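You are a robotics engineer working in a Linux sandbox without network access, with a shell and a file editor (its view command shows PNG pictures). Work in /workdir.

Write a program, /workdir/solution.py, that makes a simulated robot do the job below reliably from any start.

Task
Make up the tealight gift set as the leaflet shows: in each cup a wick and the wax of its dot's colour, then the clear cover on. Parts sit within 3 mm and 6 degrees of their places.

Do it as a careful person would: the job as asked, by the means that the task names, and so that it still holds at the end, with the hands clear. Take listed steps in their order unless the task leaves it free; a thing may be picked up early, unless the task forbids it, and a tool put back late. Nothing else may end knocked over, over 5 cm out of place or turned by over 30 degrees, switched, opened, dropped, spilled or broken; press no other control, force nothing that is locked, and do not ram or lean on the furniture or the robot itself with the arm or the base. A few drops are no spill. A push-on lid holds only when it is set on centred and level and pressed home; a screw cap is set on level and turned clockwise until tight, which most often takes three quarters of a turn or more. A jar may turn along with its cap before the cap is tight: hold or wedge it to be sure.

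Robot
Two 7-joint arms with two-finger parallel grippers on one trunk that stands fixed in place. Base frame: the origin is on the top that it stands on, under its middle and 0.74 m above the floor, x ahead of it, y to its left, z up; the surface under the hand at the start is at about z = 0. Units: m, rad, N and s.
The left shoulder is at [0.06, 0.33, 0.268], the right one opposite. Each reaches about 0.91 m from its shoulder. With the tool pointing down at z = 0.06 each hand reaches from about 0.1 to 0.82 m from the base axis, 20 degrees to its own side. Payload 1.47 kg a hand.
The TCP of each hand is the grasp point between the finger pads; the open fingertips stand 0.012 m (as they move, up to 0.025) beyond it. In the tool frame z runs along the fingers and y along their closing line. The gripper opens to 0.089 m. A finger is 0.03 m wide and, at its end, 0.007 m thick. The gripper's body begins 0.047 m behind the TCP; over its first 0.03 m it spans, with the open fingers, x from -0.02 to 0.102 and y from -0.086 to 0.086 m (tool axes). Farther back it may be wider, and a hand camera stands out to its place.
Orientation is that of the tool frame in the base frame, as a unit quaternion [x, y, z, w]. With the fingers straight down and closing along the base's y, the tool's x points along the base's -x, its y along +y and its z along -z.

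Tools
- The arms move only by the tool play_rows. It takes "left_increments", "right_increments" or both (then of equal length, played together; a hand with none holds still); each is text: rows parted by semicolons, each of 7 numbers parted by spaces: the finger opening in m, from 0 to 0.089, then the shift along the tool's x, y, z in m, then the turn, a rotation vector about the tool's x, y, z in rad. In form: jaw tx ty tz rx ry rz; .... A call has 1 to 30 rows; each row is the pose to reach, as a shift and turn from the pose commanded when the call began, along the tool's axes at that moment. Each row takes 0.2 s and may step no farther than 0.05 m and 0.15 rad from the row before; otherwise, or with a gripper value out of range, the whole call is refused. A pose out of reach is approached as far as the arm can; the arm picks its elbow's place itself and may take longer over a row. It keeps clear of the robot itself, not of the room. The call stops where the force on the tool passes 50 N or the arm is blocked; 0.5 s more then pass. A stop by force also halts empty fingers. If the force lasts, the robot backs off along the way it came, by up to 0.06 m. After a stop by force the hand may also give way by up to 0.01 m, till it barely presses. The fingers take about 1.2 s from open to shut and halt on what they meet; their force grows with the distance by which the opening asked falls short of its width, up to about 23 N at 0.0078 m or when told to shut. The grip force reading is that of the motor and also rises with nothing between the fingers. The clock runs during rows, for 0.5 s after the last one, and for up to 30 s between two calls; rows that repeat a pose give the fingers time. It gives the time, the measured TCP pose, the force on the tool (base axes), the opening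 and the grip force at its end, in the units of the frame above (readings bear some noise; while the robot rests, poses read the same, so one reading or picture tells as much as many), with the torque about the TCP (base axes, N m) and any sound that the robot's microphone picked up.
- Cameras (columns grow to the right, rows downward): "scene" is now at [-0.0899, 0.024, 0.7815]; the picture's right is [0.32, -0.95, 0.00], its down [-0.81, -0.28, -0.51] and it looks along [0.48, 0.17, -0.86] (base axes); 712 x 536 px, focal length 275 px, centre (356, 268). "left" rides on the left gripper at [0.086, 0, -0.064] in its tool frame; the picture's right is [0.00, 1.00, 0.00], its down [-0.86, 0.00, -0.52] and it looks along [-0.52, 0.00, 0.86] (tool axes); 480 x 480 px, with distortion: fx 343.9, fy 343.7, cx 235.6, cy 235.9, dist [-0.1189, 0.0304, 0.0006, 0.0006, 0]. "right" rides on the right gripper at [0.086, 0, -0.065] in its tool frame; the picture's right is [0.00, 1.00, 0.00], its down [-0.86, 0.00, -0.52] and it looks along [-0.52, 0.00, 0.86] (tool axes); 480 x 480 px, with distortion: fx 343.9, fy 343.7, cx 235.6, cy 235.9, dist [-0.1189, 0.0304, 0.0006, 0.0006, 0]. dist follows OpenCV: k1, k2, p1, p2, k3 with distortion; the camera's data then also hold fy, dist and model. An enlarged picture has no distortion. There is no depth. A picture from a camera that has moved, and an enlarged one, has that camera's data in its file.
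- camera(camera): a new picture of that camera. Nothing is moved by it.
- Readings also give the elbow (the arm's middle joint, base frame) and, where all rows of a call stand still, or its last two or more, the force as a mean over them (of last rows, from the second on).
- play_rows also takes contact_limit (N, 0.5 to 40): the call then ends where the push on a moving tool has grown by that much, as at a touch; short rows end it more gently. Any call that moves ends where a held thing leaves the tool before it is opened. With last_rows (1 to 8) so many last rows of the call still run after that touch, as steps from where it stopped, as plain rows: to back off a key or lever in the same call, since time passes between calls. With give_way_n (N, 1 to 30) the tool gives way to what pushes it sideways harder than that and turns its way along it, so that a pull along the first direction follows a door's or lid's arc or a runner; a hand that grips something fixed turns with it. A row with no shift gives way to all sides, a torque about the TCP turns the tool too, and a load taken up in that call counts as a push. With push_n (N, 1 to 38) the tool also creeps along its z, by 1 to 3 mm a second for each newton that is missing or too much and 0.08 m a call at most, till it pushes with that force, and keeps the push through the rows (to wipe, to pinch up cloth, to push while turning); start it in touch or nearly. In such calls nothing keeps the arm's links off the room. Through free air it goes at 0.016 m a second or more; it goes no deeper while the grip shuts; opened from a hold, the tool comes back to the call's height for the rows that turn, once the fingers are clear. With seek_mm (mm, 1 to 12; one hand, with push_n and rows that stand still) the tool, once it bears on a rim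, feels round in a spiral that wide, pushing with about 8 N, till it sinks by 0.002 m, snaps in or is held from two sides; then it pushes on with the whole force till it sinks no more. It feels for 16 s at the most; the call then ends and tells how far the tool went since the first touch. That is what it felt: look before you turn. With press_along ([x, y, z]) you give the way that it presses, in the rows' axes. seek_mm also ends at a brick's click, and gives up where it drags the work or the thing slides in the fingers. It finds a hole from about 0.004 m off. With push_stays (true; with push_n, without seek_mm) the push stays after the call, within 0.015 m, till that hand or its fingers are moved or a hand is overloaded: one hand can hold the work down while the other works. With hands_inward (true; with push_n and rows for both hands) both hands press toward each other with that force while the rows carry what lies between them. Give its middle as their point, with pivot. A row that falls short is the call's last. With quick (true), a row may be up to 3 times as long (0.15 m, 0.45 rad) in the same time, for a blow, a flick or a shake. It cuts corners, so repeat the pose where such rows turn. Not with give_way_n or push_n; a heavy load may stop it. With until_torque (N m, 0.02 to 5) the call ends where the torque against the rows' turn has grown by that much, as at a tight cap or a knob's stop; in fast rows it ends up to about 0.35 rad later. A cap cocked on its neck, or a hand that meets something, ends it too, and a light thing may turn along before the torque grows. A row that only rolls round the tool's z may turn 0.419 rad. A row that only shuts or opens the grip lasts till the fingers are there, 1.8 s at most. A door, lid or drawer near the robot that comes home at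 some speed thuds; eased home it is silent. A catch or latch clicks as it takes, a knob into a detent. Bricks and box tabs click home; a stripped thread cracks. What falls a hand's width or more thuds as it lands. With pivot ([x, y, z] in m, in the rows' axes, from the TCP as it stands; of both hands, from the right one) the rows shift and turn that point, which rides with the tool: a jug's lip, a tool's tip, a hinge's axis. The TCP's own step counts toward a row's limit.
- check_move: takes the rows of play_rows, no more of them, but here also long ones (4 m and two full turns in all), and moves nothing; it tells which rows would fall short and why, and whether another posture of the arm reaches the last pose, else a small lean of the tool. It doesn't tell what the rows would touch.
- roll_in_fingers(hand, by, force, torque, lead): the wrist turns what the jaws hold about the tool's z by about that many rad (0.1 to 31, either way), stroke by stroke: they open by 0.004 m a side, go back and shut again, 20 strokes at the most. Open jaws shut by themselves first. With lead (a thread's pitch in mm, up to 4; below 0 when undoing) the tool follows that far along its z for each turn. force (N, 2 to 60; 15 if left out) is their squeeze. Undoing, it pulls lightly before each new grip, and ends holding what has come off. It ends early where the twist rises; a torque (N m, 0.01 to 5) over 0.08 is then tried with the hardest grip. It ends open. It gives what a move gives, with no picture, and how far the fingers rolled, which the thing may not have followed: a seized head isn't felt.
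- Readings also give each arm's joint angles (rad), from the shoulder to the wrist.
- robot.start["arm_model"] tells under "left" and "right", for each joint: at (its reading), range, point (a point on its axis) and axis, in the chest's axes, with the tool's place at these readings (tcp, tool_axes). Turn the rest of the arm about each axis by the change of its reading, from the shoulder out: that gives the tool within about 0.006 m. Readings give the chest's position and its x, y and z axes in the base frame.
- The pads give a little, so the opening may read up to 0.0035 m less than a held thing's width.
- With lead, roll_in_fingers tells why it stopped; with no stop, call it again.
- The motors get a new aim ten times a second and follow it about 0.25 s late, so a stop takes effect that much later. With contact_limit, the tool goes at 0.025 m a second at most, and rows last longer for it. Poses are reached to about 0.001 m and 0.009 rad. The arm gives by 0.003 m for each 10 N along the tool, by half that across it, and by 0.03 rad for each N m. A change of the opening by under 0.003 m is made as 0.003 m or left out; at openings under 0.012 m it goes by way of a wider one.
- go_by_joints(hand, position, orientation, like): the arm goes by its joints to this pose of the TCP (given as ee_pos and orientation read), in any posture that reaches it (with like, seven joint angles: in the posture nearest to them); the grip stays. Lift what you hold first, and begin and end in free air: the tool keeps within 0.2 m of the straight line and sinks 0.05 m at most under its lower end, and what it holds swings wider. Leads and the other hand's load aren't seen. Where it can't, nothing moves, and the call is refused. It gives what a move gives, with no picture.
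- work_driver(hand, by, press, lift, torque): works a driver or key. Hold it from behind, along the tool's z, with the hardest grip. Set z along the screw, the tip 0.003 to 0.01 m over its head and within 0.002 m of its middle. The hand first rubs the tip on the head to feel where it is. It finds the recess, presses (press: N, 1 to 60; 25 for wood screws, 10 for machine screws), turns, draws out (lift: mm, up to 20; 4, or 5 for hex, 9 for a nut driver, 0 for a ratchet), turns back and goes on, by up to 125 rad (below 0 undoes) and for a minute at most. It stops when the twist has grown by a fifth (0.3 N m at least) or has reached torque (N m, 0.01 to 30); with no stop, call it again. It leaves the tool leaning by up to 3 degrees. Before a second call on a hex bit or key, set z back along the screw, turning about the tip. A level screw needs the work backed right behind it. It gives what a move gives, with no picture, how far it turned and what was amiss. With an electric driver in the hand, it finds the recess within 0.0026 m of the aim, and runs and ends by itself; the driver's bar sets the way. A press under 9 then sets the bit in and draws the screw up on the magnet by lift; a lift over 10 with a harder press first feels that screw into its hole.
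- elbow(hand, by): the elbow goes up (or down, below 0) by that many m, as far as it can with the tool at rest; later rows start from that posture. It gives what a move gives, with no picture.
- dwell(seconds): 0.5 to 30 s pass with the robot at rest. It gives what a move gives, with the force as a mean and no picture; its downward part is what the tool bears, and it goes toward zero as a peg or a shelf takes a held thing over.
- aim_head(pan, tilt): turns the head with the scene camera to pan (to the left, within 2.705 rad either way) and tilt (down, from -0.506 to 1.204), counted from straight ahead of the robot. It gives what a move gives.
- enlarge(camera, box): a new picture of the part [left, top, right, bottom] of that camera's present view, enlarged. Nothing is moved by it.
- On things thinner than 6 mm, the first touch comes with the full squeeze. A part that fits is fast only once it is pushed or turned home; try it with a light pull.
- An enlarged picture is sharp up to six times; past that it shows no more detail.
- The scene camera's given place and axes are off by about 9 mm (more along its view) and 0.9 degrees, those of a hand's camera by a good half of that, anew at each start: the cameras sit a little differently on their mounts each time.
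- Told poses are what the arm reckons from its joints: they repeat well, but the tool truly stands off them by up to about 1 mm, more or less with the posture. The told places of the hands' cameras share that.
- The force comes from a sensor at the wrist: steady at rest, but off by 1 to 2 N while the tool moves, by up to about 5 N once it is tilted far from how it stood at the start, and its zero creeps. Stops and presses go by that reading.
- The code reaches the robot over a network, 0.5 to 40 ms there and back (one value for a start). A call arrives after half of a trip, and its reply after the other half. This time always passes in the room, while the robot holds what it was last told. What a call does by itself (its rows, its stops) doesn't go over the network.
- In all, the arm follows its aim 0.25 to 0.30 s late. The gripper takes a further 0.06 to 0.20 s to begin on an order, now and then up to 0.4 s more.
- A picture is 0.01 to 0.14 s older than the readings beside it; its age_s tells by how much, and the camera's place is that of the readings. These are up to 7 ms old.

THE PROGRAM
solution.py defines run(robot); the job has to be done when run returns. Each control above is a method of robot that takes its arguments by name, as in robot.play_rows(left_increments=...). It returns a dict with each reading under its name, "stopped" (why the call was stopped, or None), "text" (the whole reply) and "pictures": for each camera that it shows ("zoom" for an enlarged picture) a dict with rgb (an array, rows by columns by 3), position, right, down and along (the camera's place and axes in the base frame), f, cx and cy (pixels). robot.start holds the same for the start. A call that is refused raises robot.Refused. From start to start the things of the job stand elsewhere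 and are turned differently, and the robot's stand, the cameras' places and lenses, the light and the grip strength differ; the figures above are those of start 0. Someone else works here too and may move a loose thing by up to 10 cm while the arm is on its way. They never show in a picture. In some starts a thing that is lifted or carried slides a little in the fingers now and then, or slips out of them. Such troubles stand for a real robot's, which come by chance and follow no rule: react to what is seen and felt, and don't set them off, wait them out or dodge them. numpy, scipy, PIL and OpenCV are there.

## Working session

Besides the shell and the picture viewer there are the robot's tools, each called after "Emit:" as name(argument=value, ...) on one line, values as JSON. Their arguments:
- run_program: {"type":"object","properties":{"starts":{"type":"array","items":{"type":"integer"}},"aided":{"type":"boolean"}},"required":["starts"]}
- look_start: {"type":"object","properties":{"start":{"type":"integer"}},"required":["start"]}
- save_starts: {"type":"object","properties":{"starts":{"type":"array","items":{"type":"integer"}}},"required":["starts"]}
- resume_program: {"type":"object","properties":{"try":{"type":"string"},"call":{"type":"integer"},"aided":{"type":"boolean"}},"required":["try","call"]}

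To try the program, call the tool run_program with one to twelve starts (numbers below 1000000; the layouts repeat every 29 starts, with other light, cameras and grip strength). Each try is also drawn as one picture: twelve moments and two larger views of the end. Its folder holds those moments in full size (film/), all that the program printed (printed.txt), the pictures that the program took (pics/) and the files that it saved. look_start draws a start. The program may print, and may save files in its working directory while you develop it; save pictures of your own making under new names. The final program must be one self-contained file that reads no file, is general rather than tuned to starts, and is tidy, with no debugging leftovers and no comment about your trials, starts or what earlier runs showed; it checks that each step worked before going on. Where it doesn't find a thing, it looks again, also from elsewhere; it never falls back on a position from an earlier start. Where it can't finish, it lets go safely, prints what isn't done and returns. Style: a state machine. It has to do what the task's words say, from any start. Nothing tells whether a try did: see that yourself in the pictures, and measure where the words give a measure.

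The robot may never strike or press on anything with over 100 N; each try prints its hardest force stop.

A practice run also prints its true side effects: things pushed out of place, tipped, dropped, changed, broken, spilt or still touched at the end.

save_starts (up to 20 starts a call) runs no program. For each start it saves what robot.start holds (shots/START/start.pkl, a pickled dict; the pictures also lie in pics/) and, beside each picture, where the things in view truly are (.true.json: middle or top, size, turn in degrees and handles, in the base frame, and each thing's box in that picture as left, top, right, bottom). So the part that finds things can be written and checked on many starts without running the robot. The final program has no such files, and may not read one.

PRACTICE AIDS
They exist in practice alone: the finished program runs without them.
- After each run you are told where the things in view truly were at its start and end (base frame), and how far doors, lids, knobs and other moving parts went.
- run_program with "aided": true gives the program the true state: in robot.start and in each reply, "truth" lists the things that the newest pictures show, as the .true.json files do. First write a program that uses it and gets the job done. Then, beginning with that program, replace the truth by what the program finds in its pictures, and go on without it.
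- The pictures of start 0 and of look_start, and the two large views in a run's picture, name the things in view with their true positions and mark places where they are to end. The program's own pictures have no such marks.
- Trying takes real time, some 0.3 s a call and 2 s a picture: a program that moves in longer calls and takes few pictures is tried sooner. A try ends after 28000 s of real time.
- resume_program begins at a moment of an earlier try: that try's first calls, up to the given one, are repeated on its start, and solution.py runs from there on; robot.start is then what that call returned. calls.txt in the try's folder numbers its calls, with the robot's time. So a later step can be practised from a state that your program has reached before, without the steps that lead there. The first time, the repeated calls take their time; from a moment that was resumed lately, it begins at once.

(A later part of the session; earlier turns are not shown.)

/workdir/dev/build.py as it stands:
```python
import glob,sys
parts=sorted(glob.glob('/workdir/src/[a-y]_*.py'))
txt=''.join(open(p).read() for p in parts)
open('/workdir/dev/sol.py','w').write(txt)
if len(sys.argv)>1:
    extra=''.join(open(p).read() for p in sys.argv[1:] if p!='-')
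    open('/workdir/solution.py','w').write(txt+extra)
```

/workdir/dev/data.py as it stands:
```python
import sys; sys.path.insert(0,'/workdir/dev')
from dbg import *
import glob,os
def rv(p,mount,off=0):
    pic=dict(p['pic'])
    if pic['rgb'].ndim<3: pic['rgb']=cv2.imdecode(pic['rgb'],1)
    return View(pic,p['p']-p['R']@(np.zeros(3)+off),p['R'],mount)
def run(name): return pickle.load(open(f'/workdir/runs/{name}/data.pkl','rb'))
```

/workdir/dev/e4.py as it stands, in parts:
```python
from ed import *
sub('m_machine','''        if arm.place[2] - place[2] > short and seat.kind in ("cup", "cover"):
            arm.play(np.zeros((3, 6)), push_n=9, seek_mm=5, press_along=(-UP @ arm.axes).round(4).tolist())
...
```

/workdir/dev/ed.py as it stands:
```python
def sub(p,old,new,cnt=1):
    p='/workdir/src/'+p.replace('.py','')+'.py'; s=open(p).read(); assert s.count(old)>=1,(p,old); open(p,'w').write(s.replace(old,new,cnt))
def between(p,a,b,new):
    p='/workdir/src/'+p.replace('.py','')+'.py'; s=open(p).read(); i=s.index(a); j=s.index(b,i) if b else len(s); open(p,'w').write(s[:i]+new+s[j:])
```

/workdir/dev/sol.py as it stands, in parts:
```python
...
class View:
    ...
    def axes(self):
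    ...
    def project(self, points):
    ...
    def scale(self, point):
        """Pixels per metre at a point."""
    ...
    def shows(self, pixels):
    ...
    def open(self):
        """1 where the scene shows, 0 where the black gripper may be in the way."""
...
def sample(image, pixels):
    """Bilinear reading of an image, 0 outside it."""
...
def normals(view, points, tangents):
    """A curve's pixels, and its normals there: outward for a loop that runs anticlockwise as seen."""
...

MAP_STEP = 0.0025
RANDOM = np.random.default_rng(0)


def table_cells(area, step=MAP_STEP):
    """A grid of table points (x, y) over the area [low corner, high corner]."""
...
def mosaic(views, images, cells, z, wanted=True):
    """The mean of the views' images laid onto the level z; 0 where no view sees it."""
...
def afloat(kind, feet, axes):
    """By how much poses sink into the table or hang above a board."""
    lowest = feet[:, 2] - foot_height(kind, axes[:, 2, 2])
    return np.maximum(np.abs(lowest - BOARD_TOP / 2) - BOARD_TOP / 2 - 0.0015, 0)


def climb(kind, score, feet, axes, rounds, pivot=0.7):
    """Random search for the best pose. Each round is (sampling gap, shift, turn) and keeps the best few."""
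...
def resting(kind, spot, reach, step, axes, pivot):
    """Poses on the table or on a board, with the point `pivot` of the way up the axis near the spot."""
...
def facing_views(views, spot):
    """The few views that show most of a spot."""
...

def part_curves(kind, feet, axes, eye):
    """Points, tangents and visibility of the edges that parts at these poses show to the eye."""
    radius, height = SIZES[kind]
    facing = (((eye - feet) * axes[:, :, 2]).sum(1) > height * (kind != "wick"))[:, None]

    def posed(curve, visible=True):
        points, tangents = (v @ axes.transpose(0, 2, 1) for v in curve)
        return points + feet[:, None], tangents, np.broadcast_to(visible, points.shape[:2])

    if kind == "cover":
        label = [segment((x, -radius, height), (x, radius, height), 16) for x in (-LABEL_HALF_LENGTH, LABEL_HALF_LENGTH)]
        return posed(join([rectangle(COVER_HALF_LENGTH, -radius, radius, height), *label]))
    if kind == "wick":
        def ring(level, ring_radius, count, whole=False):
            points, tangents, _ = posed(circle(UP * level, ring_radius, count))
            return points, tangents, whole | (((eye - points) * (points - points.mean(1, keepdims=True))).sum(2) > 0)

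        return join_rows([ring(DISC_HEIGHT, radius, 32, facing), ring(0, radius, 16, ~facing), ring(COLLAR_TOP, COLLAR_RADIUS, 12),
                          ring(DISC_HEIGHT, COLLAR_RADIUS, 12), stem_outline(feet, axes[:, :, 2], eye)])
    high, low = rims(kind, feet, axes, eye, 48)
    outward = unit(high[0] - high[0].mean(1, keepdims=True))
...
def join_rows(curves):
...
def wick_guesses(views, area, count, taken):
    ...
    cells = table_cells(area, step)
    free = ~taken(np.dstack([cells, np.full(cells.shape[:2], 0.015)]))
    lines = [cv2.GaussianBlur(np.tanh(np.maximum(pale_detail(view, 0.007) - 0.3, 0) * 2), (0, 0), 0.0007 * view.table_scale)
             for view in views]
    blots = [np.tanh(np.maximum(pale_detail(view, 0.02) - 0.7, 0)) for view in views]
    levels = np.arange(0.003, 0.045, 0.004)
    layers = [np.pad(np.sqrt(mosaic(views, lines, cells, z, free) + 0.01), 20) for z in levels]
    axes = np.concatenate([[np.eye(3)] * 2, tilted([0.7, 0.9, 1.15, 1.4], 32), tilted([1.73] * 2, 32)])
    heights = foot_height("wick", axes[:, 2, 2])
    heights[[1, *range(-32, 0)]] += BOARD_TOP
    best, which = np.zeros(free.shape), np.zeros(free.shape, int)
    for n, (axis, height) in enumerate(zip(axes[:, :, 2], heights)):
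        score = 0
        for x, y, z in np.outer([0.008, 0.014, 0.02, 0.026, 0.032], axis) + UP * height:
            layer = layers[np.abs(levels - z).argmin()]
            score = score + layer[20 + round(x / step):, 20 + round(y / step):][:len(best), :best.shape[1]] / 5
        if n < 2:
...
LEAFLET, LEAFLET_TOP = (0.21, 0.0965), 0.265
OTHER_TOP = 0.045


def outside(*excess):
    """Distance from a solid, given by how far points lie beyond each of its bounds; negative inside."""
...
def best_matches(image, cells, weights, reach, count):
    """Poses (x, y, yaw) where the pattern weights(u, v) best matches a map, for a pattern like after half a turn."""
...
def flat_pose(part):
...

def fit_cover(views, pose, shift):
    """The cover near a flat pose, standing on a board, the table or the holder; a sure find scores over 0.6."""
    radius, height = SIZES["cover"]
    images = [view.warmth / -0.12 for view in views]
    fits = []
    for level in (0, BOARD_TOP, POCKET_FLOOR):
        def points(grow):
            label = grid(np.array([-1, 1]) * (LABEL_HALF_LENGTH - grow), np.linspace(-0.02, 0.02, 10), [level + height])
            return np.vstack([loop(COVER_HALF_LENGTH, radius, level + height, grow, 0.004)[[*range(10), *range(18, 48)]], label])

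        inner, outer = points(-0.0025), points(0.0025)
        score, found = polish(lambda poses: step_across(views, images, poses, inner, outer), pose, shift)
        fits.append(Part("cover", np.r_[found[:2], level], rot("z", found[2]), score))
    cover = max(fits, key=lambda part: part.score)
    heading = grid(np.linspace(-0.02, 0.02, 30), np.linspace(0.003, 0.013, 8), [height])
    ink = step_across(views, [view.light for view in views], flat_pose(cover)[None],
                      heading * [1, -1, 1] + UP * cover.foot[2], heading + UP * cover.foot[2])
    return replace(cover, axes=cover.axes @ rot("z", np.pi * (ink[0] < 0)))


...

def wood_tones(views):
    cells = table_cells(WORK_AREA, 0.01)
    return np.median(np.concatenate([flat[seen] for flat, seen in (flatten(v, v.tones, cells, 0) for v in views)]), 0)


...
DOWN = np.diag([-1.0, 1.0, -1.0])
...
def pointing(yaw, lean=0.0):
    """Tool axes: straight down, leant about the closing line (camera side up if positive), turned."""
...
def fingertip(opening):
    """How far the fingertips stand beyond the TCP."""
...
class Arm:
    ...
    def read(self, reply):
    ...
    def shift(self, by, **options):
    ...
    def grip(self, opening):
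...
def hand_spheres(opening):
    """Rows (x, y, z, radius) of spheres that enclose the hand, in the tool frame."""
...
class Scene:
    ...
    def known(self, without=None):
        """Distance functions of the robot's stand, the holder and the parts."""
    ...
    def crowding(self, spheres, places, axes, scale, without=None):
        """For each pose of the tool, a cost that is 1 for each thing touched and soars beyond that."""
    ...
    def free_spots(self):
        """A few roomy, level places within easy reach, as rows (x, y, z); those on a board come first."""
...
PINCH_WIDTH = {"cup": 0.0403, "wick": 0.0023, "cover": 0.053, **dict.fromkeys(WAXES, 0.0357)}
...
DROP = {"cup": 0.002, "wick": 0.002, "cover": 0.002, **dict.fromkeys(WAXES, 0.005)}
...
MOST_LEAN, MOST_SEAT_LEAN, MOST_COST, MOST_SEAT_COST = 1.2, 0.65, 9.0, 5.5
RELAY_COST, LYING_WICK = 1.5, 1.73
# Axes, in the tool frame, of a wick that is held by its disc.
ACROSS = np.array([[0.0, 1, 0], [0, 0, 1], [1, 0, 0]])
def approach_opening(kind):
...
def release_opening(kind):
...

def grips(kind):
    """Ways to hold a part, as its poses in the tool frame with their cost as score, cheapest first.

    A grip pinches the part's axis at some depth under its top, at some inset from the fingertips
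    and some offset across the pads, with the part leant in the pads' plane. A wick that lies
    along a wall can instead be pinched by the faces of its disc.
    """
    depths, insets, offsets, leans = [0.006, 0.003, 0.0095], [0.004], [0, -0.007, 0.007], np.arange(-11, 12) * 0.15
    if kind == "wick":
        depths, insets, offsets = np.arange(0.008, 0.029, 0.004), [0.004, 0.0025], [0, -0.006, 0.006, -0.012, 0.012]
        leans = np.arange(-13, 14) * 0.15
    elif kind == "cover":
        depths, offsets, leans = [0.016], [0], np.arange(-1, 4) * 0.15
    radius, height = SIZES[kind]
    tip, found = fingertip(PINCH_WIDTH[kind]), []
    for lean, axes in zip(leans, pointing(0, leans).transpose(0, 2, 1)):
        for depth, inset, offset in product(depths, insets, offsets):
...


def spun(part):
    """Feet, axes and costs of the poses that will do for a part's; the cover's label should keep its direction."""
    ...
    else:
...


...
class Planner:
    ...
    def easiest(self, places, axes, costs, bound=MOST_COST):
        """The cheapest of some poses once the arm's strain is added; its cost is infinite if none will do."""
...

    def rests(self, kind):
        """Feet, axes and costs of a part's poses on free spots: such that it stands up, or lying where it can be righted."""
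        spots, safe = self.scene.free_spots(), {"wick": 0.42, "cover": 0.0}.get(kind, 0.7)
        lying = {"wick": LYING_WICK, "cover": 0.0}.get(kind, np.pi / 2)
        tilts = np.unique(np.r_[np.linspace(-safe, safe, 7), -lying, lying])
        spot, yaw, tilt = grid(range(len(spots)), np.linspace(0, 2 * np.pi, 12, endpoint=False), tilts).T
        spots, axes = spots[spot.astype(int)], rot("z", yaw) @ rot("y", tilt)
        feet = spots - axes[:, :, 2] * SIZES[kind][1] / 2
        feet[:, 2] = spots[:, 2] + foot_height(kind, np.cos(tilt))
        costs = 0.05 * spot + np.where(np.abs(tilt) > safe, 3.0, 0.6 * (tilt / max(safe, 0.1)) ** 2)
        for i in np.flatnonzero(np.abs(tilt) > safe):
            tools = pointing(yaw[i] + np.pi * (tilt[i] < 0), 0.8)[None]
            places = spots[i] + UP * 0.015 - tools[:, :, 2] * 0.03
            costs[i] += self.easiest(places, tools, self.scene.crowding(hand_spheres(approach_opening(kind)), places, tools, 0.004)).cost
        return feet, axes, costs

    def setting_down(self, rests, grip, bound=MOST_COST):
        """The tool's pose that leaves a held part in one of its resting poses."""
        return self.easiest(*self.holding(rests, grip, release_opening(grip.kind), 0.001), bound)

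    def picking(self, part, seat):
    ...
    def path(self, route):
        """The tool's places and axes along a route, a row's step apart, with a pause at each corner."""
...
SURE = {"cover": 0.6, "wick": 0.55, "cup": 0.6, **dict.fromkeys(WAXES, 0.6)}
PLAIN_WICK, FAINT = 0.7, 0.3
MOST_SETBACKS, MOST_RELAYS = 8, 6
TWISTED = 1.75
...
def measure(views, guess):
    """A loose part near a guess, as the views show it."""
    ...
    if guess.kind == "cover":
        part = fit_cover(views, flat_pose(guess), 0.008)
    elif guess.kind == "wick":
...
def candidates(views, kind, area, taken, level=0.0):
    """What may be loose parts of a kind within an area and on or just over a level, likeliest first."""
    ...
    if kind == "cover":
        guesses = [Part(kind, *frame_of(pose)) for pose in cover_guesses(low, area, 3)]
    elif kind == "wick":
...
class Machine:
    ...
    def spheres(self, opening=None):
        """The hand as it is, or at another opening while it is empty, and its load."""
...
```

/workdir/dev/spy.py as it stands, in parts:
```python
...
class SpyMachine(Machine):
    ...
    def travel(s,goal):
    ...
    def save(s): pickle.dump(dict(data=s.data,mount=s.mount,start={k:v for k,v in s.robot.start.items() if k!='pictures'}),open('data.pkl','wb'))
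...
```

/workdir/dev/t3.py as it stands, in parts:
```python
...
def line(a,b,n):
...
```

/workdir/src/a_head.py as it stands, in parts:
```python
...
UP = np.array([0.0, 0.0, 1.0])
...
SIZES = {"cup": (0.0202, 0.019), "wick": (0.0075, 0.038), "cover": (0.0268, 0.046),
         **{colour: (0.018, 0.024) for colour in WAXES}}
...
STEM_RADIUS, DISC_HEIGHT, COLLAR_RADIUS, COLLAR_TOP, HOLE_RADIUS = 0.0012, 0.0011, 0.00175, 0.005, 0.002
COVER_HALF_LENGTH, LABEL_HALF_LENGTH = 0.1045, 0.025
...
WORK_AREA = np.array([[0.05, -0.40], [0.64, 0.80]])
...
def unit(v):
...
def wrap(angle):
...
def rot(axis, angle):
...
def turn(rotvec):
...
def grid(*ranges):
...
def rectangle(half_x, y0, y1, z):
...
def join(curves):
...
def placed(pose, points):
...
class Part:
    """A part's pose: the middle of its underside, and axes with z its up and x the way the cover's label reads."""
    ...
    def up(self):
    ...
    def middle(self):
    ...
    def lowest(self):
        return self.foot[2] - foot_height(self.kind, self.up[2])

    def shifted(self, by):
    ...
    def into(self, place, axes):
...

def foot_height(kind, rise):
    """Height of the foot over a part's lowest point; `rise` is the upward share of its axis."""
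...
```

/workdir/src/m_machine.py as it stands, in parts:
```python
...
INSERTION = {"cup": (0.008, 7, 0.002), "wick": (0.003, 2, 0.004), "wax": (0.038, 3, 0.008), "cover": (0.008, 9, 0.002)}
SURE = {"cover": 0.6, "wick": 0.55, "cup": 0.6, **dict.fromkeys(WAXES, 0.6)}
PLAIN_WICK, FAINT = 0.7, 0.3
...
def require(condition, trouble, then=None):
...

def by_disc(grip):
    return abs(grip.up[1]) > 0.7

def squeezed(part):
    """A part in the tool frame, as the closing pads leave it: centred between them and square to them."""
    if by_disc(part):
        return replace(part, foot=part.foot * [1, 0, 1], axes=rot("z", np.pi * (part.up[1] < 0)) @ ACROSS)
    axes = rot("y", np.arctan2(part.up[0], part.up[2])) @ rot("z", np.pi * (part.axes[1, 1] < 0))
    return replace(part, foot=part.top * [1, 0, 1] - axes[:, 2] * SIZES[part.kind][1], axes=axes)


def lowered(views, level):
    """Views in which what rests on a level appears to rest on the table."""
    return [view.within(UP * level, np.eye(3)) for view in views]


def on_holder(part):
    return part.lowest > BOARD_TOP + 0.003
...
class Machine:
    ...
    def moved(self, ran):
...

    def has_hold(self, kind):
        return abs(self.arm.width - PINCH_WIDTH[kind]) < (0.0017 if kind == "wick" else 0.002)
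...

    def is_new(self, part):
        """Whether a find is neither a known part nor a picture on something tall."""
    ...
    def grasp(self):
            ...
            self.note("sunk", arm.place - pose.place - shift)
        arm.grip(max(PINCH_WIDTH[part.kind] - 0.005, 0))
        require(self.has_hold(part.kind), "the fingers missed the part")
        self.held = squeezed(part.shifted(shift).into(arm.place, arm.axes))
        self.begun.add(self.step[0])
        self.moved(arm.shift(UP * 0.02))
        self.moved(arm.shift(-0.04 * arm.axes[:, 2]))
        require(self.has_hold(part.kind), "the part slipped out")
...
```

```bash
cd /workdir/dev; cat > e5.py <<'E'
from ed import *
between('a_head','def foot_height(','\0' if 0 else None,'''def foot_height(kind, axes):
    """Height of the foot over the lowest point, for parts with these axes."""
    (radius, height), (along, across, rise) = SIZES[kind], np.moveaxis(axes[..., 2, :], -1, 0)
    lean = np.hypot(along, across)
    sag = COVER_HALF_LENGTH * np.abs(along) + radius * np.abs(across) if kind == "cover" else radius * lean
    return np.maximum(sag, (STEM_RADIUS * lean if kind == "wick" else sag) - height * rise)
''')
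sub('a_head','foot_height(self.kind, self.up[2])','foot_height(self.kind, self.axes)')
sub('d_parts','foot_height(kind, axes[:, 2, 2])','foot_height(kind, axes)',2)
sub('f_wicks','foot_height("wick", axes[:, 2, 2])','foot_height("wick", axes)')
sub('l_plan','foot_height(kind, np.cos(tilt))','foot_height(kind, axes)')
sub('e_edges','''def part_curves(''','''COVER_HALVES = np.array([COVER_HALF_LENGTH, SIZES["cover"][0], SIZES["cover"][1] / 2])
# Points on the cover's twelve edges, clear of the label, as shares of its half sizes from its middle.
COVER_EDGES = np.vstack([grid(np.outer([-1, 1], np.linspace(0.33, 0.93, 5)).ravel(), [-1, 1], [-1, 1]),
                         grid([-1, 1], np.linspace(-0.75, 0.75, 6), [-1, 1]), grid([-1, 1], [-1, 1], np.linspace(-0.75, 0.75, 6))])


def cover_outline(feet, axes, eye):
    """Points and tangents of the edges of covers, and which of them are outline."""
    middles, sides = feet + axes[:, :, 2] * COVER_HALVES[2], np.trunc(COVER_EDGES)
    facing = np.einsum("ni,nij->nj", eye - middles, axes)[:, None] * sides > COVER_HALVES
    points, tangents = (v @ axes.transpose(0, 2, 1) for v in (COVER_EDGES * COVER_HALVES, 1 - np.abs(sides)))
    return points + middles[:, None], tangents, facing.sum(2) == 1


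def part_curves(''')
sub('e_edges','''        return posed(join([rectangle(COVER_HALF_LENGTH, -radius, radius, height), *label]))
''','''        squarely, outline = (unit(eye - feet) * axes[:, :, 2]).sum(1, keepdims=True) > 0.55, cover_outline(feet, axes, eye)
        return join_rows([posed(join([rectangle(COVER_HALF_LENGTH, -radius, radius, height), *label]), squarely),
                          (*outline[:2], outline[2] & ~squarely)])
''')
between('g_room','def fit_cover(','def wood_tones(','''def haze_contrast(view, feet, axes, gap):
    """Sum of the fall in haze across the outlines of covers, and the number of points seen."""
    points, tangents, visible = cover_outline(feet, axes, view.place)
    pixels, across = normals(view, points, tangents)
    across *= np.sign(((pixels - pixels.mean(1, keepdims=True)) * across).sum(2, keepdims=True)) * gap * view.scale(feet[0])
    seen = visible & view.shows(pixels + across)
    fall = (sample(view.tones, pixels - across) - sample(view.tones, pixels + across)) @ HAZE
    return (np.tanh(fall) * seen).sum(1), seen.sum(1)


def label_contrast(view, feet, axes, gap):
    """How well the edges of the label show on covers, brown from the front and grey from behind, and the points seen."""
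    def pixels(half):
        return view.project(grid([-half, half], np.linspace(-0.022, 0.022, 6), [SIZES["cover"][1]]) @ axes.transpose(0, 2, 1) + feet[:, None])

    label, beside = pixels(LABEL_HALF_LENGTH - gap), pixels(LABEL_HALF_LENGTH + gap)
    facing = (unit(view.place - feet - axes[:, :, 2] * SIZES["cover"][1]) * axes[:, :, 2]).sum(1, keepdims=True)
    change = sample(view.tones, label) - sample(view.tones, beside)
    brown, grey = np.tanh(change @ [4, 4, 0]), np.tanh(change[..., 2] / -0.05)
    seen = view.shows(label) & view.shows(beside) & (np.abs(facing) > 0.2)
    return (np.where(facing > 0, brown, grey - 2 * np.maximum(brown, 0)) * seen).sum(1), seen.sum(1)


def ink_side(views, cover):
    """Positive where the label's bold heading lies on the side of it that the cover's axes say."""
    heading = grid(np.linspace(-0.02, 0.02, 30), np.linspace(0.003, 0.013, 8), [SIZES["cover"][1]])
    pairs = [(view, view.project(np.array([heading * [1, -1, 1], heading]) @ cover.axes.T + cover.foot)) for view in views]
    return sum((np.tanh(np.subtract(*sample(view.light, pixels))) * view.shows(pixels).all(0)).sum() for view, pixels in pairs)


def fit_cover(views, guess):
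    """The cover near a guess, on whichever face it rests; a sure find scores over 0.6."""
    views = facing_views(views, guess.middle[:2])
    if not views:
        return guess

    def score(feet, axes, gap):
        haze, seen = np.sum([haze_contrast(view, feet, axes, gap) for view in views], 0)
        label, shown = np.sum([label_contrast(view, feet, axes, max(gap, 0.0015)) for view in views], 0)
        askew = np.sqrt(np.abs(1 - np.abs(axes[:, 2, 1:]).max(1) ** 2))
        return haze / (seen + 10) + 0.25 * label / (shown + 8) - 40 * afloat("cover", feet, axes) - 0.1 * askew

    def rolled(rolls):
        return rot("z", flat_pose(guess)[2]) @ rot("y", rolls[:, 0]) @ rot("x", rolls[:, 1])

    poses = resting("cover", guess.middle[:2], 0.012, 0.004, rolled(grid([0, -0.1, 0.1, -0.25, 0.25], [0, np.pi / 4, np.pi / 2])), 0.5)
    box = climb("cover", score, *poses, [(0.006, 0.004, 0.06), (0.004, 0.003, 0.05), (0.003, 0.002, 0.04)], 0.5)
    if box.score < FAINT:
        return box
    rounds = [(0.003, 0.003, 0.05), (0.002, 0.002, 0.04), (0.0015, 0.001, 0.025), (0.001, 0.0007, 0.015), (0.001, 0.0004, 0.008)]
    faces = box.axes @ rot("x", np.arange(4) * np.pi / 2)
    starts = box.middle + grid([0], [0], np.linspace(-0.004, 0.004, 12))
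    cover = max((climb("cover", score, starts - axes[:, 2] * COVER_HALVES[2], np.tile(axes, (12, 1, 1)), rounds, 0.5) for axes in faces),
                key=lambda part: part.score)
    return replace(cover, axes=cover.axes @ rot("z", np.pi * (ink_side(views, cover) < 0)))


def cover_guesses(views, area):
    """Flat poses where the views show two hazy halves, with or without a warm label between them."""
    def weights(share, u, v):
        body = outside(np.abs(u) - COVER_HALF_LENGTH, np.abs(v) - SIZES["cover"][0])
        label = (body < 0) & (np.abs(u) < LABEL_HALF_LENGTH)
        around = (body > 0.008) & (body < 0.02)
        halves = (body < 0) & ~label
        return share * label / label.sum() + (1 - share) * around / around.sum() - halves / halves.sum()

    cells = table_cells(area, 0.004)
    wood = wood_tones(views)
    images = [np.where(np.abs(view.tint) < 0.15, np.clip(view.warmth - wood[0] - wood[1], -0.2, 0), -0.1) for view in views]
    haze = mosaic(views, images, cells, 0.052)
    return [pose for share in (0.6, 0) for pose in best_matches(haze, cells, partial(weights, share), 0.13, 3)]


''')
sub('g_room','OTHER_TOP = 0.045\n','OTHER_TOP = 0.045\nHAZE = np.float32([-9, -9, 1.5])\n')
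sub('m_machine','fit_cover(views, flat_pose(guess), 0.008)','fit_cover(views, guess)')
sub('m_machine','cover_guesses(low, area, 3)','cover_guesses(low, area)')
sub('m_machine','PLAIN_WICK, FAINT = 0.7, 0.3\n','PLAIN_WICK = 0.7\n')
sub('d_parts','MAP_STEP = 0.0025\n','MAP_STEP = 0.0025\nFAINT = 0.3\n')
E
python3 e5.py && python3 build.py && cat > tcov.py <<'E'
from data import *
import multiprocessing as mp, sys
cv2.setNumThreads(1)
def f(p,T):
    e=((p.middle-T['centre'])*1000).round(1) if T else None
    if e is not None and np.abs(e).max()>20: return f"<far {p.middle.round(2)} s{p.score:.2f}>"
    return f"<err{e} up{p.up.round(2)} pitch{p.axes[2,0]:.2f} dyaw{np.degrees(wrap(flat_pose(p)[2]-np.radians(T['yaw']))):.0f} s{p.score:.2f}>"
def job(name):
    D=run(name); out=[]
    S=[d for d in D['data'] if d['state']=='survey' and len(d['pics'])>5]
    for d in ([S[0]] if sys.argv[2]=='first' else S[-6:] if sys.argv[2]=='last' else []):
        V=[rv(p,D['mount']) for p in d['pics']]; T=[t for p in d['pics'] for t in p['truth'] if 'cover' in t['name']][0]
        t=time.time(); C=candidates(V,'cover',WORK_AREA,None)
        far=[round(c.score,2) for c in C if np.linalg.norm(c.middle-T['centre'])>0.02]
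        out.append(f"{name[-3:]} {d['call']} t{T['tilt']} {f(C[0],T)} far{far[:2]} {time.time()-t:.0f}s")
    for d in D['data'] if sys.argv[2]=='locate' else []:
        if d['state']=='locate' and d['part'][0]=='cover' and d['pics']:
            V=[rv(p,D['mount']) for p in d['pics']]; T=[t for p in d['pics'] for t in p['truth'] if 'cover' in t['name']][0]
            t=time.time(); c=measure(V,Part(*d['part']))
            out.append(f"{name[-3:]} {d['call']} t{T['tilt']} {f(c,T)} {time.time()-t:.0f}s")
    return out
names=sorted(os.path.basename(n) for a in sys.argv[1].split(',') for n in glob.glob('/workdir/runs/'+a))
with mp.Pool(2) as pool:
    for r in pool.imap(job,names):
        for l in r: print(l.replace('  ',' '))
E
python3 tcov.py 018_start213,018_start230 last;  python3 tcov.py '018_*' first; python3 tcov.py '018_*' locate
```

```text
213 783 t90 <err[ 0.9 -0.2 -0. ] up[-0.22 -0.98 -0. ] pitch-0.00 dyaw0 s0.93> far[np.float64(0.37), np.float64(0.3)] 15s
213 835 t90 <err[0.1 0.3 0. ] up[-0.23 -0.97 0. ] pitch-0.00 dyaw-0 s0.86> far[np.float64(0.4), np.float64(0.35)] 14s
213 886 t90 <err[ 0. -0.6 -1.8] up[-0.22 -0.97 -0.02] pitch-0.01 dyaw0 s0.91> far[np.float64(0.35), np.float64(0.32)] 14s
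213 933 t90 <err[ 0.6 -0.3 0.6] up[-0.23 -0.97 -0. ] pitch-0.01 dyaw-0 s0.92> far[np.float64(0.45), np.float64(0.32)] 13s
213 982 t90 <err[ 0.6 -0.5 0.8] up[-0.22 -0.97 -0.01] pitch-0.01 dyaw0 s0.93> far[np.float64(0.37), np.float64(0.3)] 13s
213 1035 t90 <err[0.6 0.3 0.2] up[-0.23 -0.97 0. ] pitch-0.00 dyaw-0 s0.84> far[np.float64(0.43), np.float64(0.36)] 17s
230 991 t93 <err[-0.1 -0.2 -0.8] up[ 0.78 0.62 -0.03] pitch0.06 dyaw1 s0.93> far[np.float64(0.57), np.float64(0.32)] 19s
230 1022 t93 <err[ 0.1 -0.3 -0.8] up[ 0.78 0.62 -0.05] pitch0.05 dyaw1 s1.03> far[np.float64(0.5), np.float64(0.42)] 16s
230 1070 t93 <err[ 0.1 -0.3 0.5] up[ 0.79 0.62 -0.03] pitch0.07 dyaw0 s0.86> far[np.float64(0.48), np.float64(0.3)] 16s
230 1123 t93 <err[ 0.1 -0.1 -2.1] up[ 0.78 0.62 -0.03] pitch-0.04 dyaw-180 s0.95> far[np.float64(0.47), np.float64(0.32)] 20s
230 1173 t93 <err[ 0.1 -0.2 -1.2] up[ 0.79 0.62 -0.02] pitch0.05 dyaw0 s0.90> far[np.float64(0.6), np.float64(0.27)] 19s
230 1220 t93 <err[ 0.2 0.3 -1.3] up[ 0.78 0.62 -0.04] pitch0.05 dyaw0 s1.01> far[np.float64(0.56), np.float64(0.29)] 15s
203 5 t0 <err[0.8 0. 0.8] up[-0.01 -0.01 1. ] pitch0.00 dyaw-0 s0.88> far[np.float64(0.44), np.float64(0.43)] 18s
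205 5 t0 <err[ 0.5 -0.7 1.3] up[0.01 0.01 1. ] pitch0.01 dyaw0 s1.03> far[np.float64(0.62), np.float64(0.62)] 16s
206 5 t0 <err[ 0.3 -0.5 1.2] up[-0.04 -0.  1. ] pitch-0.00 dyaw0 s0.91> far[np.float64(0.46), np.float64(0.3)] 13s
207 5 t0 <err[-0.3 0.1 0.7] up[-0.02 -0.  1. ] pitch-0.00 dyaw0 s1.01> far[np.float64(0.52), np.float64(0.5)] 12s
209 5 t0 <err[ 0.8 -0.2 1.8] up[-0.03 0.01 1. ] pitch0.01 dyaw-0 s1.01> far[np.float64(0.52), np.float64(0.29)] 14s
210 5 t0 <err[ 1.4 -0.7 1.3] up[-0.02 0.01 1. ] pitch0.01 dyaw0 s1.02> far[np.float64(0.51), np.float64(0.39)] 17s
212 5 t0 <err[ 0.7 -1.1 0.8] up[-0.  0.03 1. ] pitch0.00 dyaw-0 s0.90> far[np.float64(0.52), np.float64(0.41)] 16s
213 5 t0 <err[-0.3 0.5 1.2] up[-0.01 0.01 1. ] pitch0.01 dyaw-0 s1.00> far[np.float64(0.44), np.float64(0.39)] 16s
221 5 t0 <err[ 0.7 -0.4 2.1] up[-0.03 0.01 1. ] pitch0.01 dyaw-0 s0.91> far[np.float64(0.57), np.float64(0.35)] 19s
223 5 t0 <err[ 1. -1.8 2.1] up[-0.02 0.01 1. ] pitch0.01 dyaw0 s1.01> far[np.float64(0.57), np.float64(0.45)] 19s
224 5 t0 <err[-0.5 -0.3 1.3] up[-0.01 0.01 1. ] pitch0.01 dyaw-0 s0.98> far[np.float64(0.4), np.float64(0.29)] 16s
230 5 t0 <err[0.6 0.1 1.7] up[-0.04 0.01 1. ] pitch0.01 dyaw-0 s0.96> far[np.float64(0.56), np.float64(0.54)] 14s
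203 543 t0 <err[ 0.2 -0.2 0.8] up[-0.01 0.01 1. ] pitch-0.01 dyaw-0 s0.85> 1s
205 599 t0 <err[-0.5 -0.5 2. ] up[-0.01 -0.02 1. ] pitch-0.02 dyaw-0 s0.93> 2s
206 633 t0 <err[ 0.3 -0.8 0.2] up[-0. 0. 1.] pitch0.00 dyaw0 s1.03> 1s
207 657 t0 <err[-0.2 -0.5 1.3] up[-0.02 0.01 1. ] pitch0.01 dyaw0 s0.99> 2s
209 588 t0 <err[ 0.1 -0.1 0.4] up[-0. 0. 1.] pitch0.00 dyaw0 s1.00> 1s
210 551 t0 <err[ 1.1 -0.1 1. ] up[-0.01 0.01 1. ] pitch0.01 dyaw0 s0.94> 2s
212 676 t0 <err[-0.6 -0.5 1.5] up[0.01 0.02 1. ] pitch-0.01 dyaw-0 s0.87> 1s
213 662 t0 <err[-0.3 0.8 0.2] up[0. 0. 1.] pitch0.00 dyaw-0 s1.00> 2s
221 727 t0 <err[-0.3 -0.  0.3] up[-0.01 -0.  1. ] pitch-0.00 dyaw-0 s0.89> 1s
223 597 t0 <err[ 0.6 -1.5 0.9] up[0.  0.01 1. ] pitch0.01 dyaw0 s0.94> 2s
224 775 t0 <err[ 0. -0.1 0.5] up[-0.01 0.  1. ] pitch0.00 dyaw-0 s0.98> 1s
230 865 t0 <err[1. 0.4 0.4] up[ 0.01 -0.  1. ] pitch-0.00 dyaw0 s0.86> 1s
```

```bash
cd /workdir/dev; cat > e6.py <<'E'
from ed import *
import re
sub('g_room','resting("cover", guess.middle[:2], 0.012, 0.004,','resting("cover", guess.middle[:2], 0.02, 0.005,')
sub('g_room','a sure find scores over 0.6."""\n    views = facing_views(views, guess.middle[:2])\n    if not views:\n        return guess\n\n    def score(feet, axes, gap):\n        haze','a sure find scores over 0.7."""\n    views = facing_views(views, guess.middle[:2])\n    if not views:\n        return guess\n\n    def score(feet, axes, gap):\n        haze')
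between('l_plan','def grips(kind):','def spun(','''def endwise(grip):
    """Whether a part, given in the tool frame, lies with its own up along the fingers' closing line."""
    return abs(grip.up[1]) > 0.7


def pinch_width(grip):
    return SIZES["cover"][1] - 0.0005 if grip.kind == "cover" and endwise(grip) else PINCH_WIDTH[grip.kind]


def round_grips(kind):
    """Grips that pinch a round part's axis at some depth under its top, at some inset from the fingertips
    and some offset across the pads, with the part leant in the pads' plane; for a wick also those by its disc.
    """
    depths, insets, offsets, leans = [0.006, 0.003, 0.0095], [0.004], [0, -0.007, 0.007], np.arange(-11, 12) * 0.15
    if kind == "wick":
        depths, insets, offsets = np.arange(0.008, 0.029, 0.004), [0.004, 0.0025], [0, -0.006, 0.006, -0.012, 0.012]
        leans = np.arange(-13, 14) * 0.15
    (radius, height), tip = SIZES[kind], fingertip(PINCH_WIDTH[kind])
    for lean, axes in zip(leans, pointing(0, leans).transpose(0, 2, 1)):
        for depth, inset, offset in product(depths, insets, offsets):
            foot = [offset, 0, tip - inset] - axes[:, 2] * (height - depth)
            disc = foot + axes[:, 2] * DISC_HEIGHT + np.outer([-radius, 0, radius], axes[:, 0])
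            if kind != "wick" or outside(np.abs(disc[:, 0]) - 0.015, disc[:, 2] - tip).min() > 0.002:
                yield Part(kind, foot, axes, 0.6 * abs(lean) + 30 * abs(offset) + 25 * abs(depth - depths[0]) + 300 * (insets[0] - inset))
    for offset, side in product(offsets, (0, np.pi)) if kind == "wick" else ():
        yield Part(kind, np.array([offset, 0, tip + 0.0028]), rot("z", side) @ ACROSS, 1.5 + 30 * abs(offset))


def cover_grips():
    """Grips from above across the middle of the cover, whether it stands, lies on a side or lies on its label."""
    for quarter, lean, spin in product(range(4), np.arange(-1, 4) * 0.15, (0, np.pi)):
        level, depth = pointing(0, lean).T, 0.006 if quarter == 2 else 0.016
        axes = level @ rot("x", quarter * np.pi / 2) @ rot("z", spin)
        middle = UP * (fingertip(PINCH_WIDTH["cover"]) - 0.004) - level[:, 2] * (COVER_HALVES[2 - quarter % 2] - depth)
        yield Part("cover", middle - axes[:, 2] * COVER_HALVES[2], axes, 0.6 * abs(lean))


def grips(kind):
    """Ways to hold a part, as its poses in the tool frame with their cost as score, cheapest first."""
    return sorted(cover_grips() if kind == "cover" else round_grips(kind), key=lambda grip: grip.score)


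''')
between('l_plan','    def rests(self, kind):','    def setting_down(','''    def rests(self, kind):
        """Feet, axes and costs of a part's poses on free spots: such that it stands up, or lying where it can be righted."""
        spots, (safe, lying) = self.scene.free_spots(), RESTING_TILTS.get(kind, (0.7, np.pi / 2))
        tilts = np.r_[-lying, np.linspace(-safe, safe, 7), lying]
        spot, yaw, tilt = grid(range(len(spots)), np.linspace(0, 2 * np.pi, 12, endpoint=False), tilts).T
        spots, axes = spots[spot.astype(int)], rot("z", yaw) @ rot("x" if kind == "cover" else "y", tilt)
        feet = spots - axes[:, :, 2] * SIZES[kind][1] / 2
        feet[:, 2] = spots[:, 2] + foot_height(kind, axes)
        costs = 0.05 * spot + np.where(np.abs(tilt) > safe, 3.0, 0.6 * (tilt / safe) ** 2)
        if kind == "cover":
            spine = spots + UP * 0.03 + np.multiply.outer(np.linspace(-0.09, 0.09, 7), axes[:, :, 0])
            room = np.min([solid(spine) for solid in self.scene.obstacles + self.scene.known()], (0, 1))
            return feet, axes, costs + 200 * np.maximum(0.06 - room, 0)
        for i in np.flatnonzero(np.abs(tilt) > safe):
            tools = pointing(yaw[i] + np.pi * (tilt[i] < 0), 0.8)[None]
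            places = spots[i] + UP * 0.015 - tools[:, :, 2] * 0.03
            costs[i] += self.easiest(places, tools, self.scene.crowding(hand_spheres(approach_opening(kind)), places, tools, 0.004)).cost
        return feet, axes, costs

''')
sub('l_plan','RELAY_COST, LYING_WICK = 1.5, 1.73\n','''RELAY_COST = 1.5
# The greatest tilt from which a part that is let go stands up, and a tilt from which it comes to lie on its side.
RESTING_TILTS = {"wick": (0.42, 1.73), "cover": (0.55, 1.99)}
''')
between('m_machine','def by_disc(','def lowered(','''def squeezed(part):
    """A part in the tool frame, as the closing pads leave it: centred between them and square to them."""
    height = SIZES[part.kind][1]
    if part.kind == "cover":
        face = part.axes[:, np.abs(part.axes[1]).argmax()]
        axes = turn(np.cross(face * np.sign(face[1]), [0, 1, 0])) @ part.axes
        return replace(part, foot=part.middle * [1, 0, 1] - axes[:, 2] * height / 2, axes=axes)
    if endwise(part):
        return replace(part, foot=part.foot * [1, 0, 1], axes=rot("z", np.pi * (part.up[1] < 0)) @ ACROSS)
    axes = rot("y", np.arctan2(part.up[0], part.up[2])) @ rot("z", np.pi * (part.axes[1, 1] < 0))
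    return replace(part, foot=part.top * [1, 0, 1] - axes[:, 2] * height, axes=axes)


''')
sub('m_machine','by_disc(','endwise(')
sub('m_machine','"cover": 0.6, "wick"','"cover": 0.7, "wick"')
between('m_machine','    def has_hold(','    def is_new(','''    def has_hold(self):
        return abs(self.arm.width - pinch_width(self.held)) < (0.0017 if self.held.kind == "wick" else 0.002)

    def let_go(self):
        """Opens the fingers a little and draws them away, upward in their own plane."""
        self.arm.grip(release_opening(self.held.kind))
        self.held, closing = None, self.arm.axes[:, 1]
        self.moved(self.arm.shift(0.05 * unit(UP - closing * closing[2])))

''')
sub('m_machine','''        arm.grip(max(PINCH_WIDTH[part.kind] - 0.005, 0))
        require(self.has_hold(part.kind), "the fingers missed the part")
        self.held = squeezed(part.shifted(shift).into(arm.place, arm.axes))
''','''        self.held = squeezed(part.shifted(shift).into(arm.place, arm.axes))
        arm.grip(max(pinch_width(self.held) - 0.005, 0))
        require(self.has_hold(), "the fingers missed the part")
''')
p='/workdir/src/m_machine.py'; s=open(p).read(); s=re.sub(r'self\.has_hold\([a-z.]+\)','self.has_hold()',s); open(p,'w').write(s)
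E
python3 e6.py && python3 build.py && grep -n "has_hold" ../src/m_machine.py; cat build.py exp.py | head -80
```

```text
182:        require(not self.held or self.has_hold(), "the part slipped out")
210:    def has_hold(self):
411:        require(self.has_hold(), "the fingers missed the part")
415:        require(self.has_hold(), "the part slipped out")
432:        require(self.has_hold(), "the part slipped out")
461:        require(self.has_hold(), "the part slipped out")
496:        if self.held and not self.has_hold():
import glob,sys
parts=sorted(glob.glob('/workdir/src/[a-y]_*.py'))
txt=''.join(open(p).read() for p in parts)
open('/workdir/dev/sol.py','w').write(txt)
if len(sys.argv)>1:
    extra=''.join(open(p).read() for p in sys.argv[1:] if p!='-')
    open('/workdir/solution.py','w').write(txt+extra)

np.set_printoptions(precision=2,suppress=True,linewidth=200)
def run(robot):
    m=Machine(robot); m.make_room(); a=m.arm; K=a.model; log=open('log.txt','w')
    def show(t,o=None):
        o=o or robot.dwell(seconds=0.5); a.read(o); print(t,a.joints,'elb',K.forward(a.joints)[2][0],'p',a.place.round(3),'t',round(o['clock']),o.get('stopped') or '',file=log)
    def home(p,q7):
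        q=K.best(np.array(p),pointing(np.pi))[0]; q[6]=q7; a.swing(q); show(f'home {p}')
    def roll(by,step):
        n=int(abs(by)/step)+1
        for rows in np.array_split(np.arange(1,n+1),n//25+1):
            k=np.arange(1,len(rows)+1)*by/n
            a.play(np.c_[np.zeros((len(k),5)),k])
        show(f'roll {by} step {step}')
    def elbow(by=0.3): show(f'elbow {by}',robot.elbow(hand='left',by=by))
    home([0.27,-0.03,0.25],1.5); roll(-3,0.1); elbow(); roll(3,0.1); elbow()
    home([0.27,-0.03,0.25],1.5); roll(-3,0.4); roll(-1,0.4); elbow(); roll(5,0.4); elbow()
    home([0.33,0.3,0.22],1.5); roll(-3,0.1); elbow(); roll(3,0.1); elbow(); roll(-3,0.4); roll(-1,0.4); elbow()
    home([0.3,0.1,0.3],0)
    for tw in ([-0.97,-0.33,2.08,1.95,0.4,1.1,-0.2],[-1.66,1.05,1.94,2.45,-0.95,1.55,-1.8]):
        q=np.array(tw); p,R=(v[0] for v in K.forward(q)[:2]); print('twist at',p,file=log)
        a.swing(q); show('twisted'); elbow(); elbow()
        try: a.swing(K.best(a.place,a.axes)[0]); show('swung')
        except robot.Refused as e: print(e,file=log)
```

```bash
cd /workdir/dev; cat > drop.py <<'E'

class DropMachine(SpyMachine):
    drops=0
    def calibrate(s):
        r=super().calibrate(); s.steps=[('cover',None)]; s.rng=np.random.default_rng(int(abs(s.scene.holder[0])*1e6)); return r
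    def insert(s):
        if s.drops>=4: return super().insert()
        s.drops+=1
        for _ in range(200):
            spots=s.scene.free_spots(); spot=spots[s.rng.integers(len(spots))] if s.rng.random()<0.75 else placed(s.scene.holder,s.rng.normal(size=3)*[0.03,0.02,0])
            z,roll=s.rng.uniform(0.13,0.24),s.rng.choice([0,0.3,0.7,1.0,1.1])*s.rng.choice([-1,1])
            axes=(rot('z',s.rng.uniform(0,6.28))@rot('x',roll)@DOWN)[None]; places=np.r_[spot[:2],z][None]
            pose=s.planner.easiest(places,axes,s.scene.crowding(s.spheres(),places,axes,0.01),3)
            if pose.joints is not None: break
        s.travel(pose); s.arm.grip(0.089); s.held=None; s.setbacks.clear(); s.relays.clear(); s.planner.shunned.clear()
        print('   DROP',places[0].round(2),roll,file=s.log); s.robot.dwell(seconds=1)
        return s.survey
def run(robot):
    m=DropMachine(robot)
    try: m.run()
    except KeyboardInterrupt: print('CAP')
    finally: m.save()
    print('drops',m.drops,'calls',m.robot.n,'real',round(time.time()-m.t0))
E
cd ..; python3 dev/build.py dev/spy.py dev/drop.py
```

```text
(no output)
```

Emit:
run_program(starts=[213,230,203,205], aided=true)

```text
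start 213: the program ran to its end; ended at 1259 s after 605 calls; force stops 0; side effects: none; picture: runs/019_start213/film.png
truly, at the start (base frame, m): tealight holder middle [0.193, 0.194, 0.012], turned 167.0 degrees; deep metal cup middle [0.167, 0.378, 0.016], turned -125.0 degrees; waxed wick middle [0.359, 0.571, 0.028], turned 179.0 degrees; pressed wax blank middle [0.269, 0.014, 0.021], turned 90.0 degrees; deep metal cup middle [0.252, 0.461, 0.019], turned -137.0 degrees; waxed wick middle [0.375, 0.613, 0.019], turned 77.0 degrees; pressed wax blank middle [0.271, -0.048, 0.021], turned -30.0 degrees; deep metal cup middle [0.19, 0.516, 0.019], turned 178.0 degrees; waxed wick middle [0.22, 0.6, 0.028], turned 164.0 degrees; pressed wax blank middle [0.265, 0.086, 0.021], turned -12.0 degrees; deep metal cup middle [0.344, 0.481, 0.019], turned -166.0 degrees; waxed wick middle [0.255, 0.625, 0.017], turned -68.0 degrees; pressed wax blank middle [0.19, 0.041, 0.021], turned -168.0 degrees; clear cover middle [0.35, -0.026, 0.032], turned -90.0 degrees; folded teal t-shirt middle [0.329, -0.329, 0.029], turned -89.0 degrees; folded teal t-shirt middle [0.346, -0.324, 0.009], turned -91.0 degrees
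truly, at the end (base frame, m): tealight holder middle [0.193, 0.194, 0.012], turned 167.0 degrees; deep metal cup middle [0.167, 0.378, 0.016], turned -125.0 degrees; pressed wax blank middle [0.269, 0.014, 0.021], turned 90.0 degrees; deep metal cup middle [0.249, 0.472, 0.019], turned -134.0 degrees; pressed wax blank middle [0.271, -0.048, 0.021], turned -30.0 degrees; deep metal cup middle [0.19, 0.516, 0.019], turned 178.0 degrees; waxed wick middle [0.22, 0.6, 0.028], turned 164.0 degrees; pressed wax blank middle [0.265, 0.086, 0.021], turned -12.0 degrees; deep metal cup middle [0.345, 0.482, 0.019], turned -169.0 degrees; pressed wax blank middle [0.19, 0.041, 0.021], turned -168.0 degrees; clear cover middle [0.352, 0.552, 0.039], turned -29.0 degrees; gift set leaflet middle [0.529, 0.275, 0.133], turned -92.0 degrees; cup board middle [0.275, 0.495, 0.005], turned -90.0 degrees
the cover: no such part is in sight
the cover: no such part is in sight
the cover: no such part is in sight
the cover: no such part is in sight
the cover: no such part is in sight
the cover: no such part is in sight
the cover: no such part is in sight
the cover: no such part is in sight
the cover: no such part is in sight
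Not done: the cover.
drops 1 calls 605 real 1493

start 230: the program ran to its end; ended at 1230 s after 585 calls; force stops 0; side effects: none; picture: runs/019_start230/film.png
truly, at the start (base frame, m): tealight holder middle [0.276, 0.268, 0.012], turned -17.0 degrees; deep metal cup middle [0.268, 0.509, 0.019], turned -125.0 degrees; pressed wax blank middle [0.318, 0.072, 0.021], turned 42.0 degrees; deep metal cup middle [0.419, 0.542, 0.019], turned -174.0 degrees; waxed wick middle [0.438, 0.452, 0.019], turned 165.0 degrees; pressed wax blank middle [0.301, -0.003, 0.021], turned 91.0 degrees; deep metal cup middle [0.337, 0.414, 0.019], turned -126.0 degrees; pressed wax blank middle [0.32, -0.075, 0.021], turned 90.0 degrees; deep metal cup middle [0.223, 0.425, 0.019], turned -63.0 degrees; pressed wax blank middle [0.25, 0.005, 0.021], turned 90.0 degrees; clear cover middle [0.401, -0.035, 0.032], turned -90.0 degrees; gift set leaflet middle [0.583, 0.194, 0.133], turned -93.0 degrees; wax board middle [0.325, -0.035, 0.005], turned -90.0 degrees; cup board middle [0.318, 0.509, 0.005], turned -89.0 degrees; folded teal t-shirt middle [0.379, -0.329, 0.029], turned -89.0 degrees; folded teal t-shirt middle [0.396, -0.324, 0.009], turned -91.0 degrees
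truly, at the end (base frame, m): tealight holder middle [0.276, 0.268, 0.012], turned -17.0 degrees; deep metal cup middle [0.268, 0.509, 0.019], turned -125.0 degrees; pressed wax blank middle [0.318, 0.072, 0.021], turned 42.0 degrees; deep metal cup middle [0.419, 0.542, 0.019], turned -174.0 degrees; pressed wax blank middle [0.301, -0.003, 0.021], turned 91.0 degrees; deep metal cup middle [0.368, 0.433, 0.019], turned -104.0 degrees; waxed wick middle [0.341, 0.584, 0.028], turned 91.0 degrees; pressed wax blank middle [0.32, -0.075, 0.021], turned 90.0 degrees; deep metal cup middle [0.223, 0.425, 0.019], turned -63.0 degrees; pressed wax blank middle [0.25, 0.005, 0.021], turned 90.0 degrees; clear cover middle [0.249, 0.358, 0.027], turned 163.0 degrees; gift set leaflet middle [0.583, 0.194, 0.133], turned -93.0 degrees; cup board middle [0.318, 0.509, 0.005], turned -89.0 degrees
the cover: no such part is in sight
the cover: no such part is in sight
the cover: no such part is in sight
the cover: no such part is in sight
the cover: no such part is in sight
the cover: the holder is not in sight
the cover: no such part is in sight
the cover: no such part is in sight
the cover: no such part is in sight
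Not done: the cover.
drops 1 calls 585 real 1522

start 203: the program ran to its end; ended at 1459 s after 666 calls; force stops 0; side effects: none; picture: runs/019_start203/film.png
truly, at the start (base frame, m): tealight holder middle [0.266, 0.274, 0.012], turned -171.0 degrees; deep metal cup middle [0.266, 0.42, 0.019], turned -14.0 degrees; waxed wick middle [0.264, 0.581, 0.028], turned 86.0 degrees; pressed wax blank middle [0.384, -0.086, 0.021], turned -100.0 degrees; deep metal cup middle [0.284, 0.508, 0.019], turned 86.0 degrees; waxed wick middle [0.292, 0.613, 0.028], turned -153.0 degrees; pressed wax blank middle [0.238, -0.067, 0.021], turned 110.0 degrees; deep metal cup middle [0.398, 0.39, 0.019], turned -88.0 degrees; waxed wick middle [0.444, 0.575, 0.028], turned -38.0 degrees; pressed wax blank middle [0.32, -0.075, 0.021], turned 90.0 degrees; deep metal cup middle [0.377, 0.465, 0.019], turned -48.0 degrees; waxed wick middle [0.357, 0.591, 0.028], turned -43.0 degrees; pressed wax blank middle [0.279, 0.083, 0.021], turned -61.0 degrees; clear cover middle [0.407, 0.074, 0.032], turned 96.0 degrees; teal t-shirt middle [0.323, 0.784, 0.05], its own corners (two of the hem, then the upper outer ends) [[0.423, 0.741, 0.006], [0.39, 0.759, 0.005], [0.42, 0.824, 0.035], [0.42, 0.809, 0.008]], the middle of its top edge [0.265, 0.806, 0.082], 12% lying open; washing basket middle [0.32, 0.79, 0.043], turned -90.0 degrees
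truly, at the end (base frame, m): tealight holder middle [0.266, 0.274, 0.012], turned -171.0 degrees; deep metal cup middle [0.265, 0.421, 0.019], turned -13.0 degrees; pressed wax blank middle [0.384, -0.086, 0.021], turned -100.0 degrees; deep metal cup middle [0.284, 0.508, 0.019], turned 86.0 degrees; pressed wax blank middle [0.238, -0.067, 0.021], turned 110.0 degrees; deep metal cup middle [0.399, 0.404, 0.019], turned -88.0 degrees; pressed wax blank middle [0.32, -0.075, 0.021], turned 90.0 degrees; deep metal cup middle [0.377, 0.465, 0.019], turned -48.0 degrees; pressed wax blank middle [0.279, 0.083, 0.021], turned -61.0 degrees; clear cover middle [0.306, 0.362, 0.03], turned -4.0 degrees; cup board middle [0.334, 0.502, 0.005], turned -94.0 degrees; gift set leaflet middle [0.59, 0.192, 0.133], turned -87.0 degrees
the cover: no such part is in sight
the cover: no such part is in sight
the cover: no such part is in sight
the cover: no such part is in sight
the cover: no such part is in sight
the cover: no such part is in sight
the cover: no such part is in sight
the cover: no such part is in sight
the cover: no such part is in sight
Not done: the cover.
drops 1 calls 666 real 1639

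start 205: the program ran to its end; ended at 1558 s after 715 calls; force stops 0; side effects: none; picture: runs/019_start205/film.png
truly, at the start (base frame, m): tealight holder middle [0.25, 0.185, 0.012], turned 105.0 degrees; deep metal cup middle [0.232, 0.367, 0.019], turned -57.0 degrees; pressed wax blank middle [0.268, -0.055, 0.021], turned 104.0 degrees; deep metal cup middle [0.353, 0.307, 0.01], turned -177.0 degrees; pressed wax blank middle [0.266, 0.012, 0.021], turned 139.0 degrees; deep metal cup middle [0.313, 0.378, 0.019], turned 63.0 degrees; pressed wax blank middle [0.32, -0.125, 0.021], turned 90.0 degrees; deep metal cup middle [0.365, 0.448, 0.019], turned 90.0 degrees; pressed wax blank middle [0.434, 0.054, 0.016], turned 94.0 degrees; clear cover middle [0.401, -0.085, 0.032], turned -90.0 degrees; gift set leaflet middle [0.589, 0.257, 0.133], turned -88.0 degrees; wax board middle [0.325, -0.085, 0.005], turned -90.0 degrees; folded teal t-shirt middle [0.379, -0.379, 0.029], turned -89.0 degrees; folded teal t-shirt middle [0.396, -0.374, 0.009], turned -91.0 degrees; cup board middle [0.325, 0.445, 0.005], turned -90.0 degrees
truly, at the end (base frame, m): tealight holder middle [0.25, 0.185, 0.012], turned 105.0 degrees; deep metal cup middle [0.232, 0.367, 0.019], turned -58.0 degrees; waxed wick middle [0.219, 0.54, 0.028], turned 90.0 degrees; pressed wax blank middle [0.268, -0.055, 0.021], turned 104.0 degrees; deep metal cup middle [0.353, 0.307, 0.01], turned -177.0 degrees; waxed wick middle [0.334, 0.576, 0.018], turned -55.0 degrees; pressed wax blank middle [0.266, 0.012, 0.021], turned 139.0 degrees; deep metal cup middle [0.307, 0.284, 0.01], turned 75.0 degrees; waxed wick middle [0.272, 0.575, 0.017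], turned 7.0 degrees; pressed wax blank middle [0.32, -0.125, 0.021], turned 90.0 degrees; deep metal cup middle [0.382, 0.406, 0.019], turned -56.0 degrees; waxed wick middle [0.316, 0.535, 0.028], turned -139.0 degrees; pressed wax blank middle [0.434, 0.054, 0.016], turned 94.0 degrees; clear cover middle [0.363, 0.511, 0.033], turned 6.0 degrees; cup board middle [0.325, 0.445, 0.005], turned -90.0 degrees; gift set leaflet middle [0.589, 0.257, 0.133], turned -88.0 degrees
the cover: the part has been moved
the cover: no such part is in sight
the cover: no such part is in sight
the cover: no such part is in sight
the cover: no such part is in sight
the cover: no such part is in sight
the cover: no such part is in sight
the cover: no such part is in sight
the cover: no such part is in sight
the cover: no such part is in sight
Not done: the cover.
drops 1 calls 715 real 1760
```

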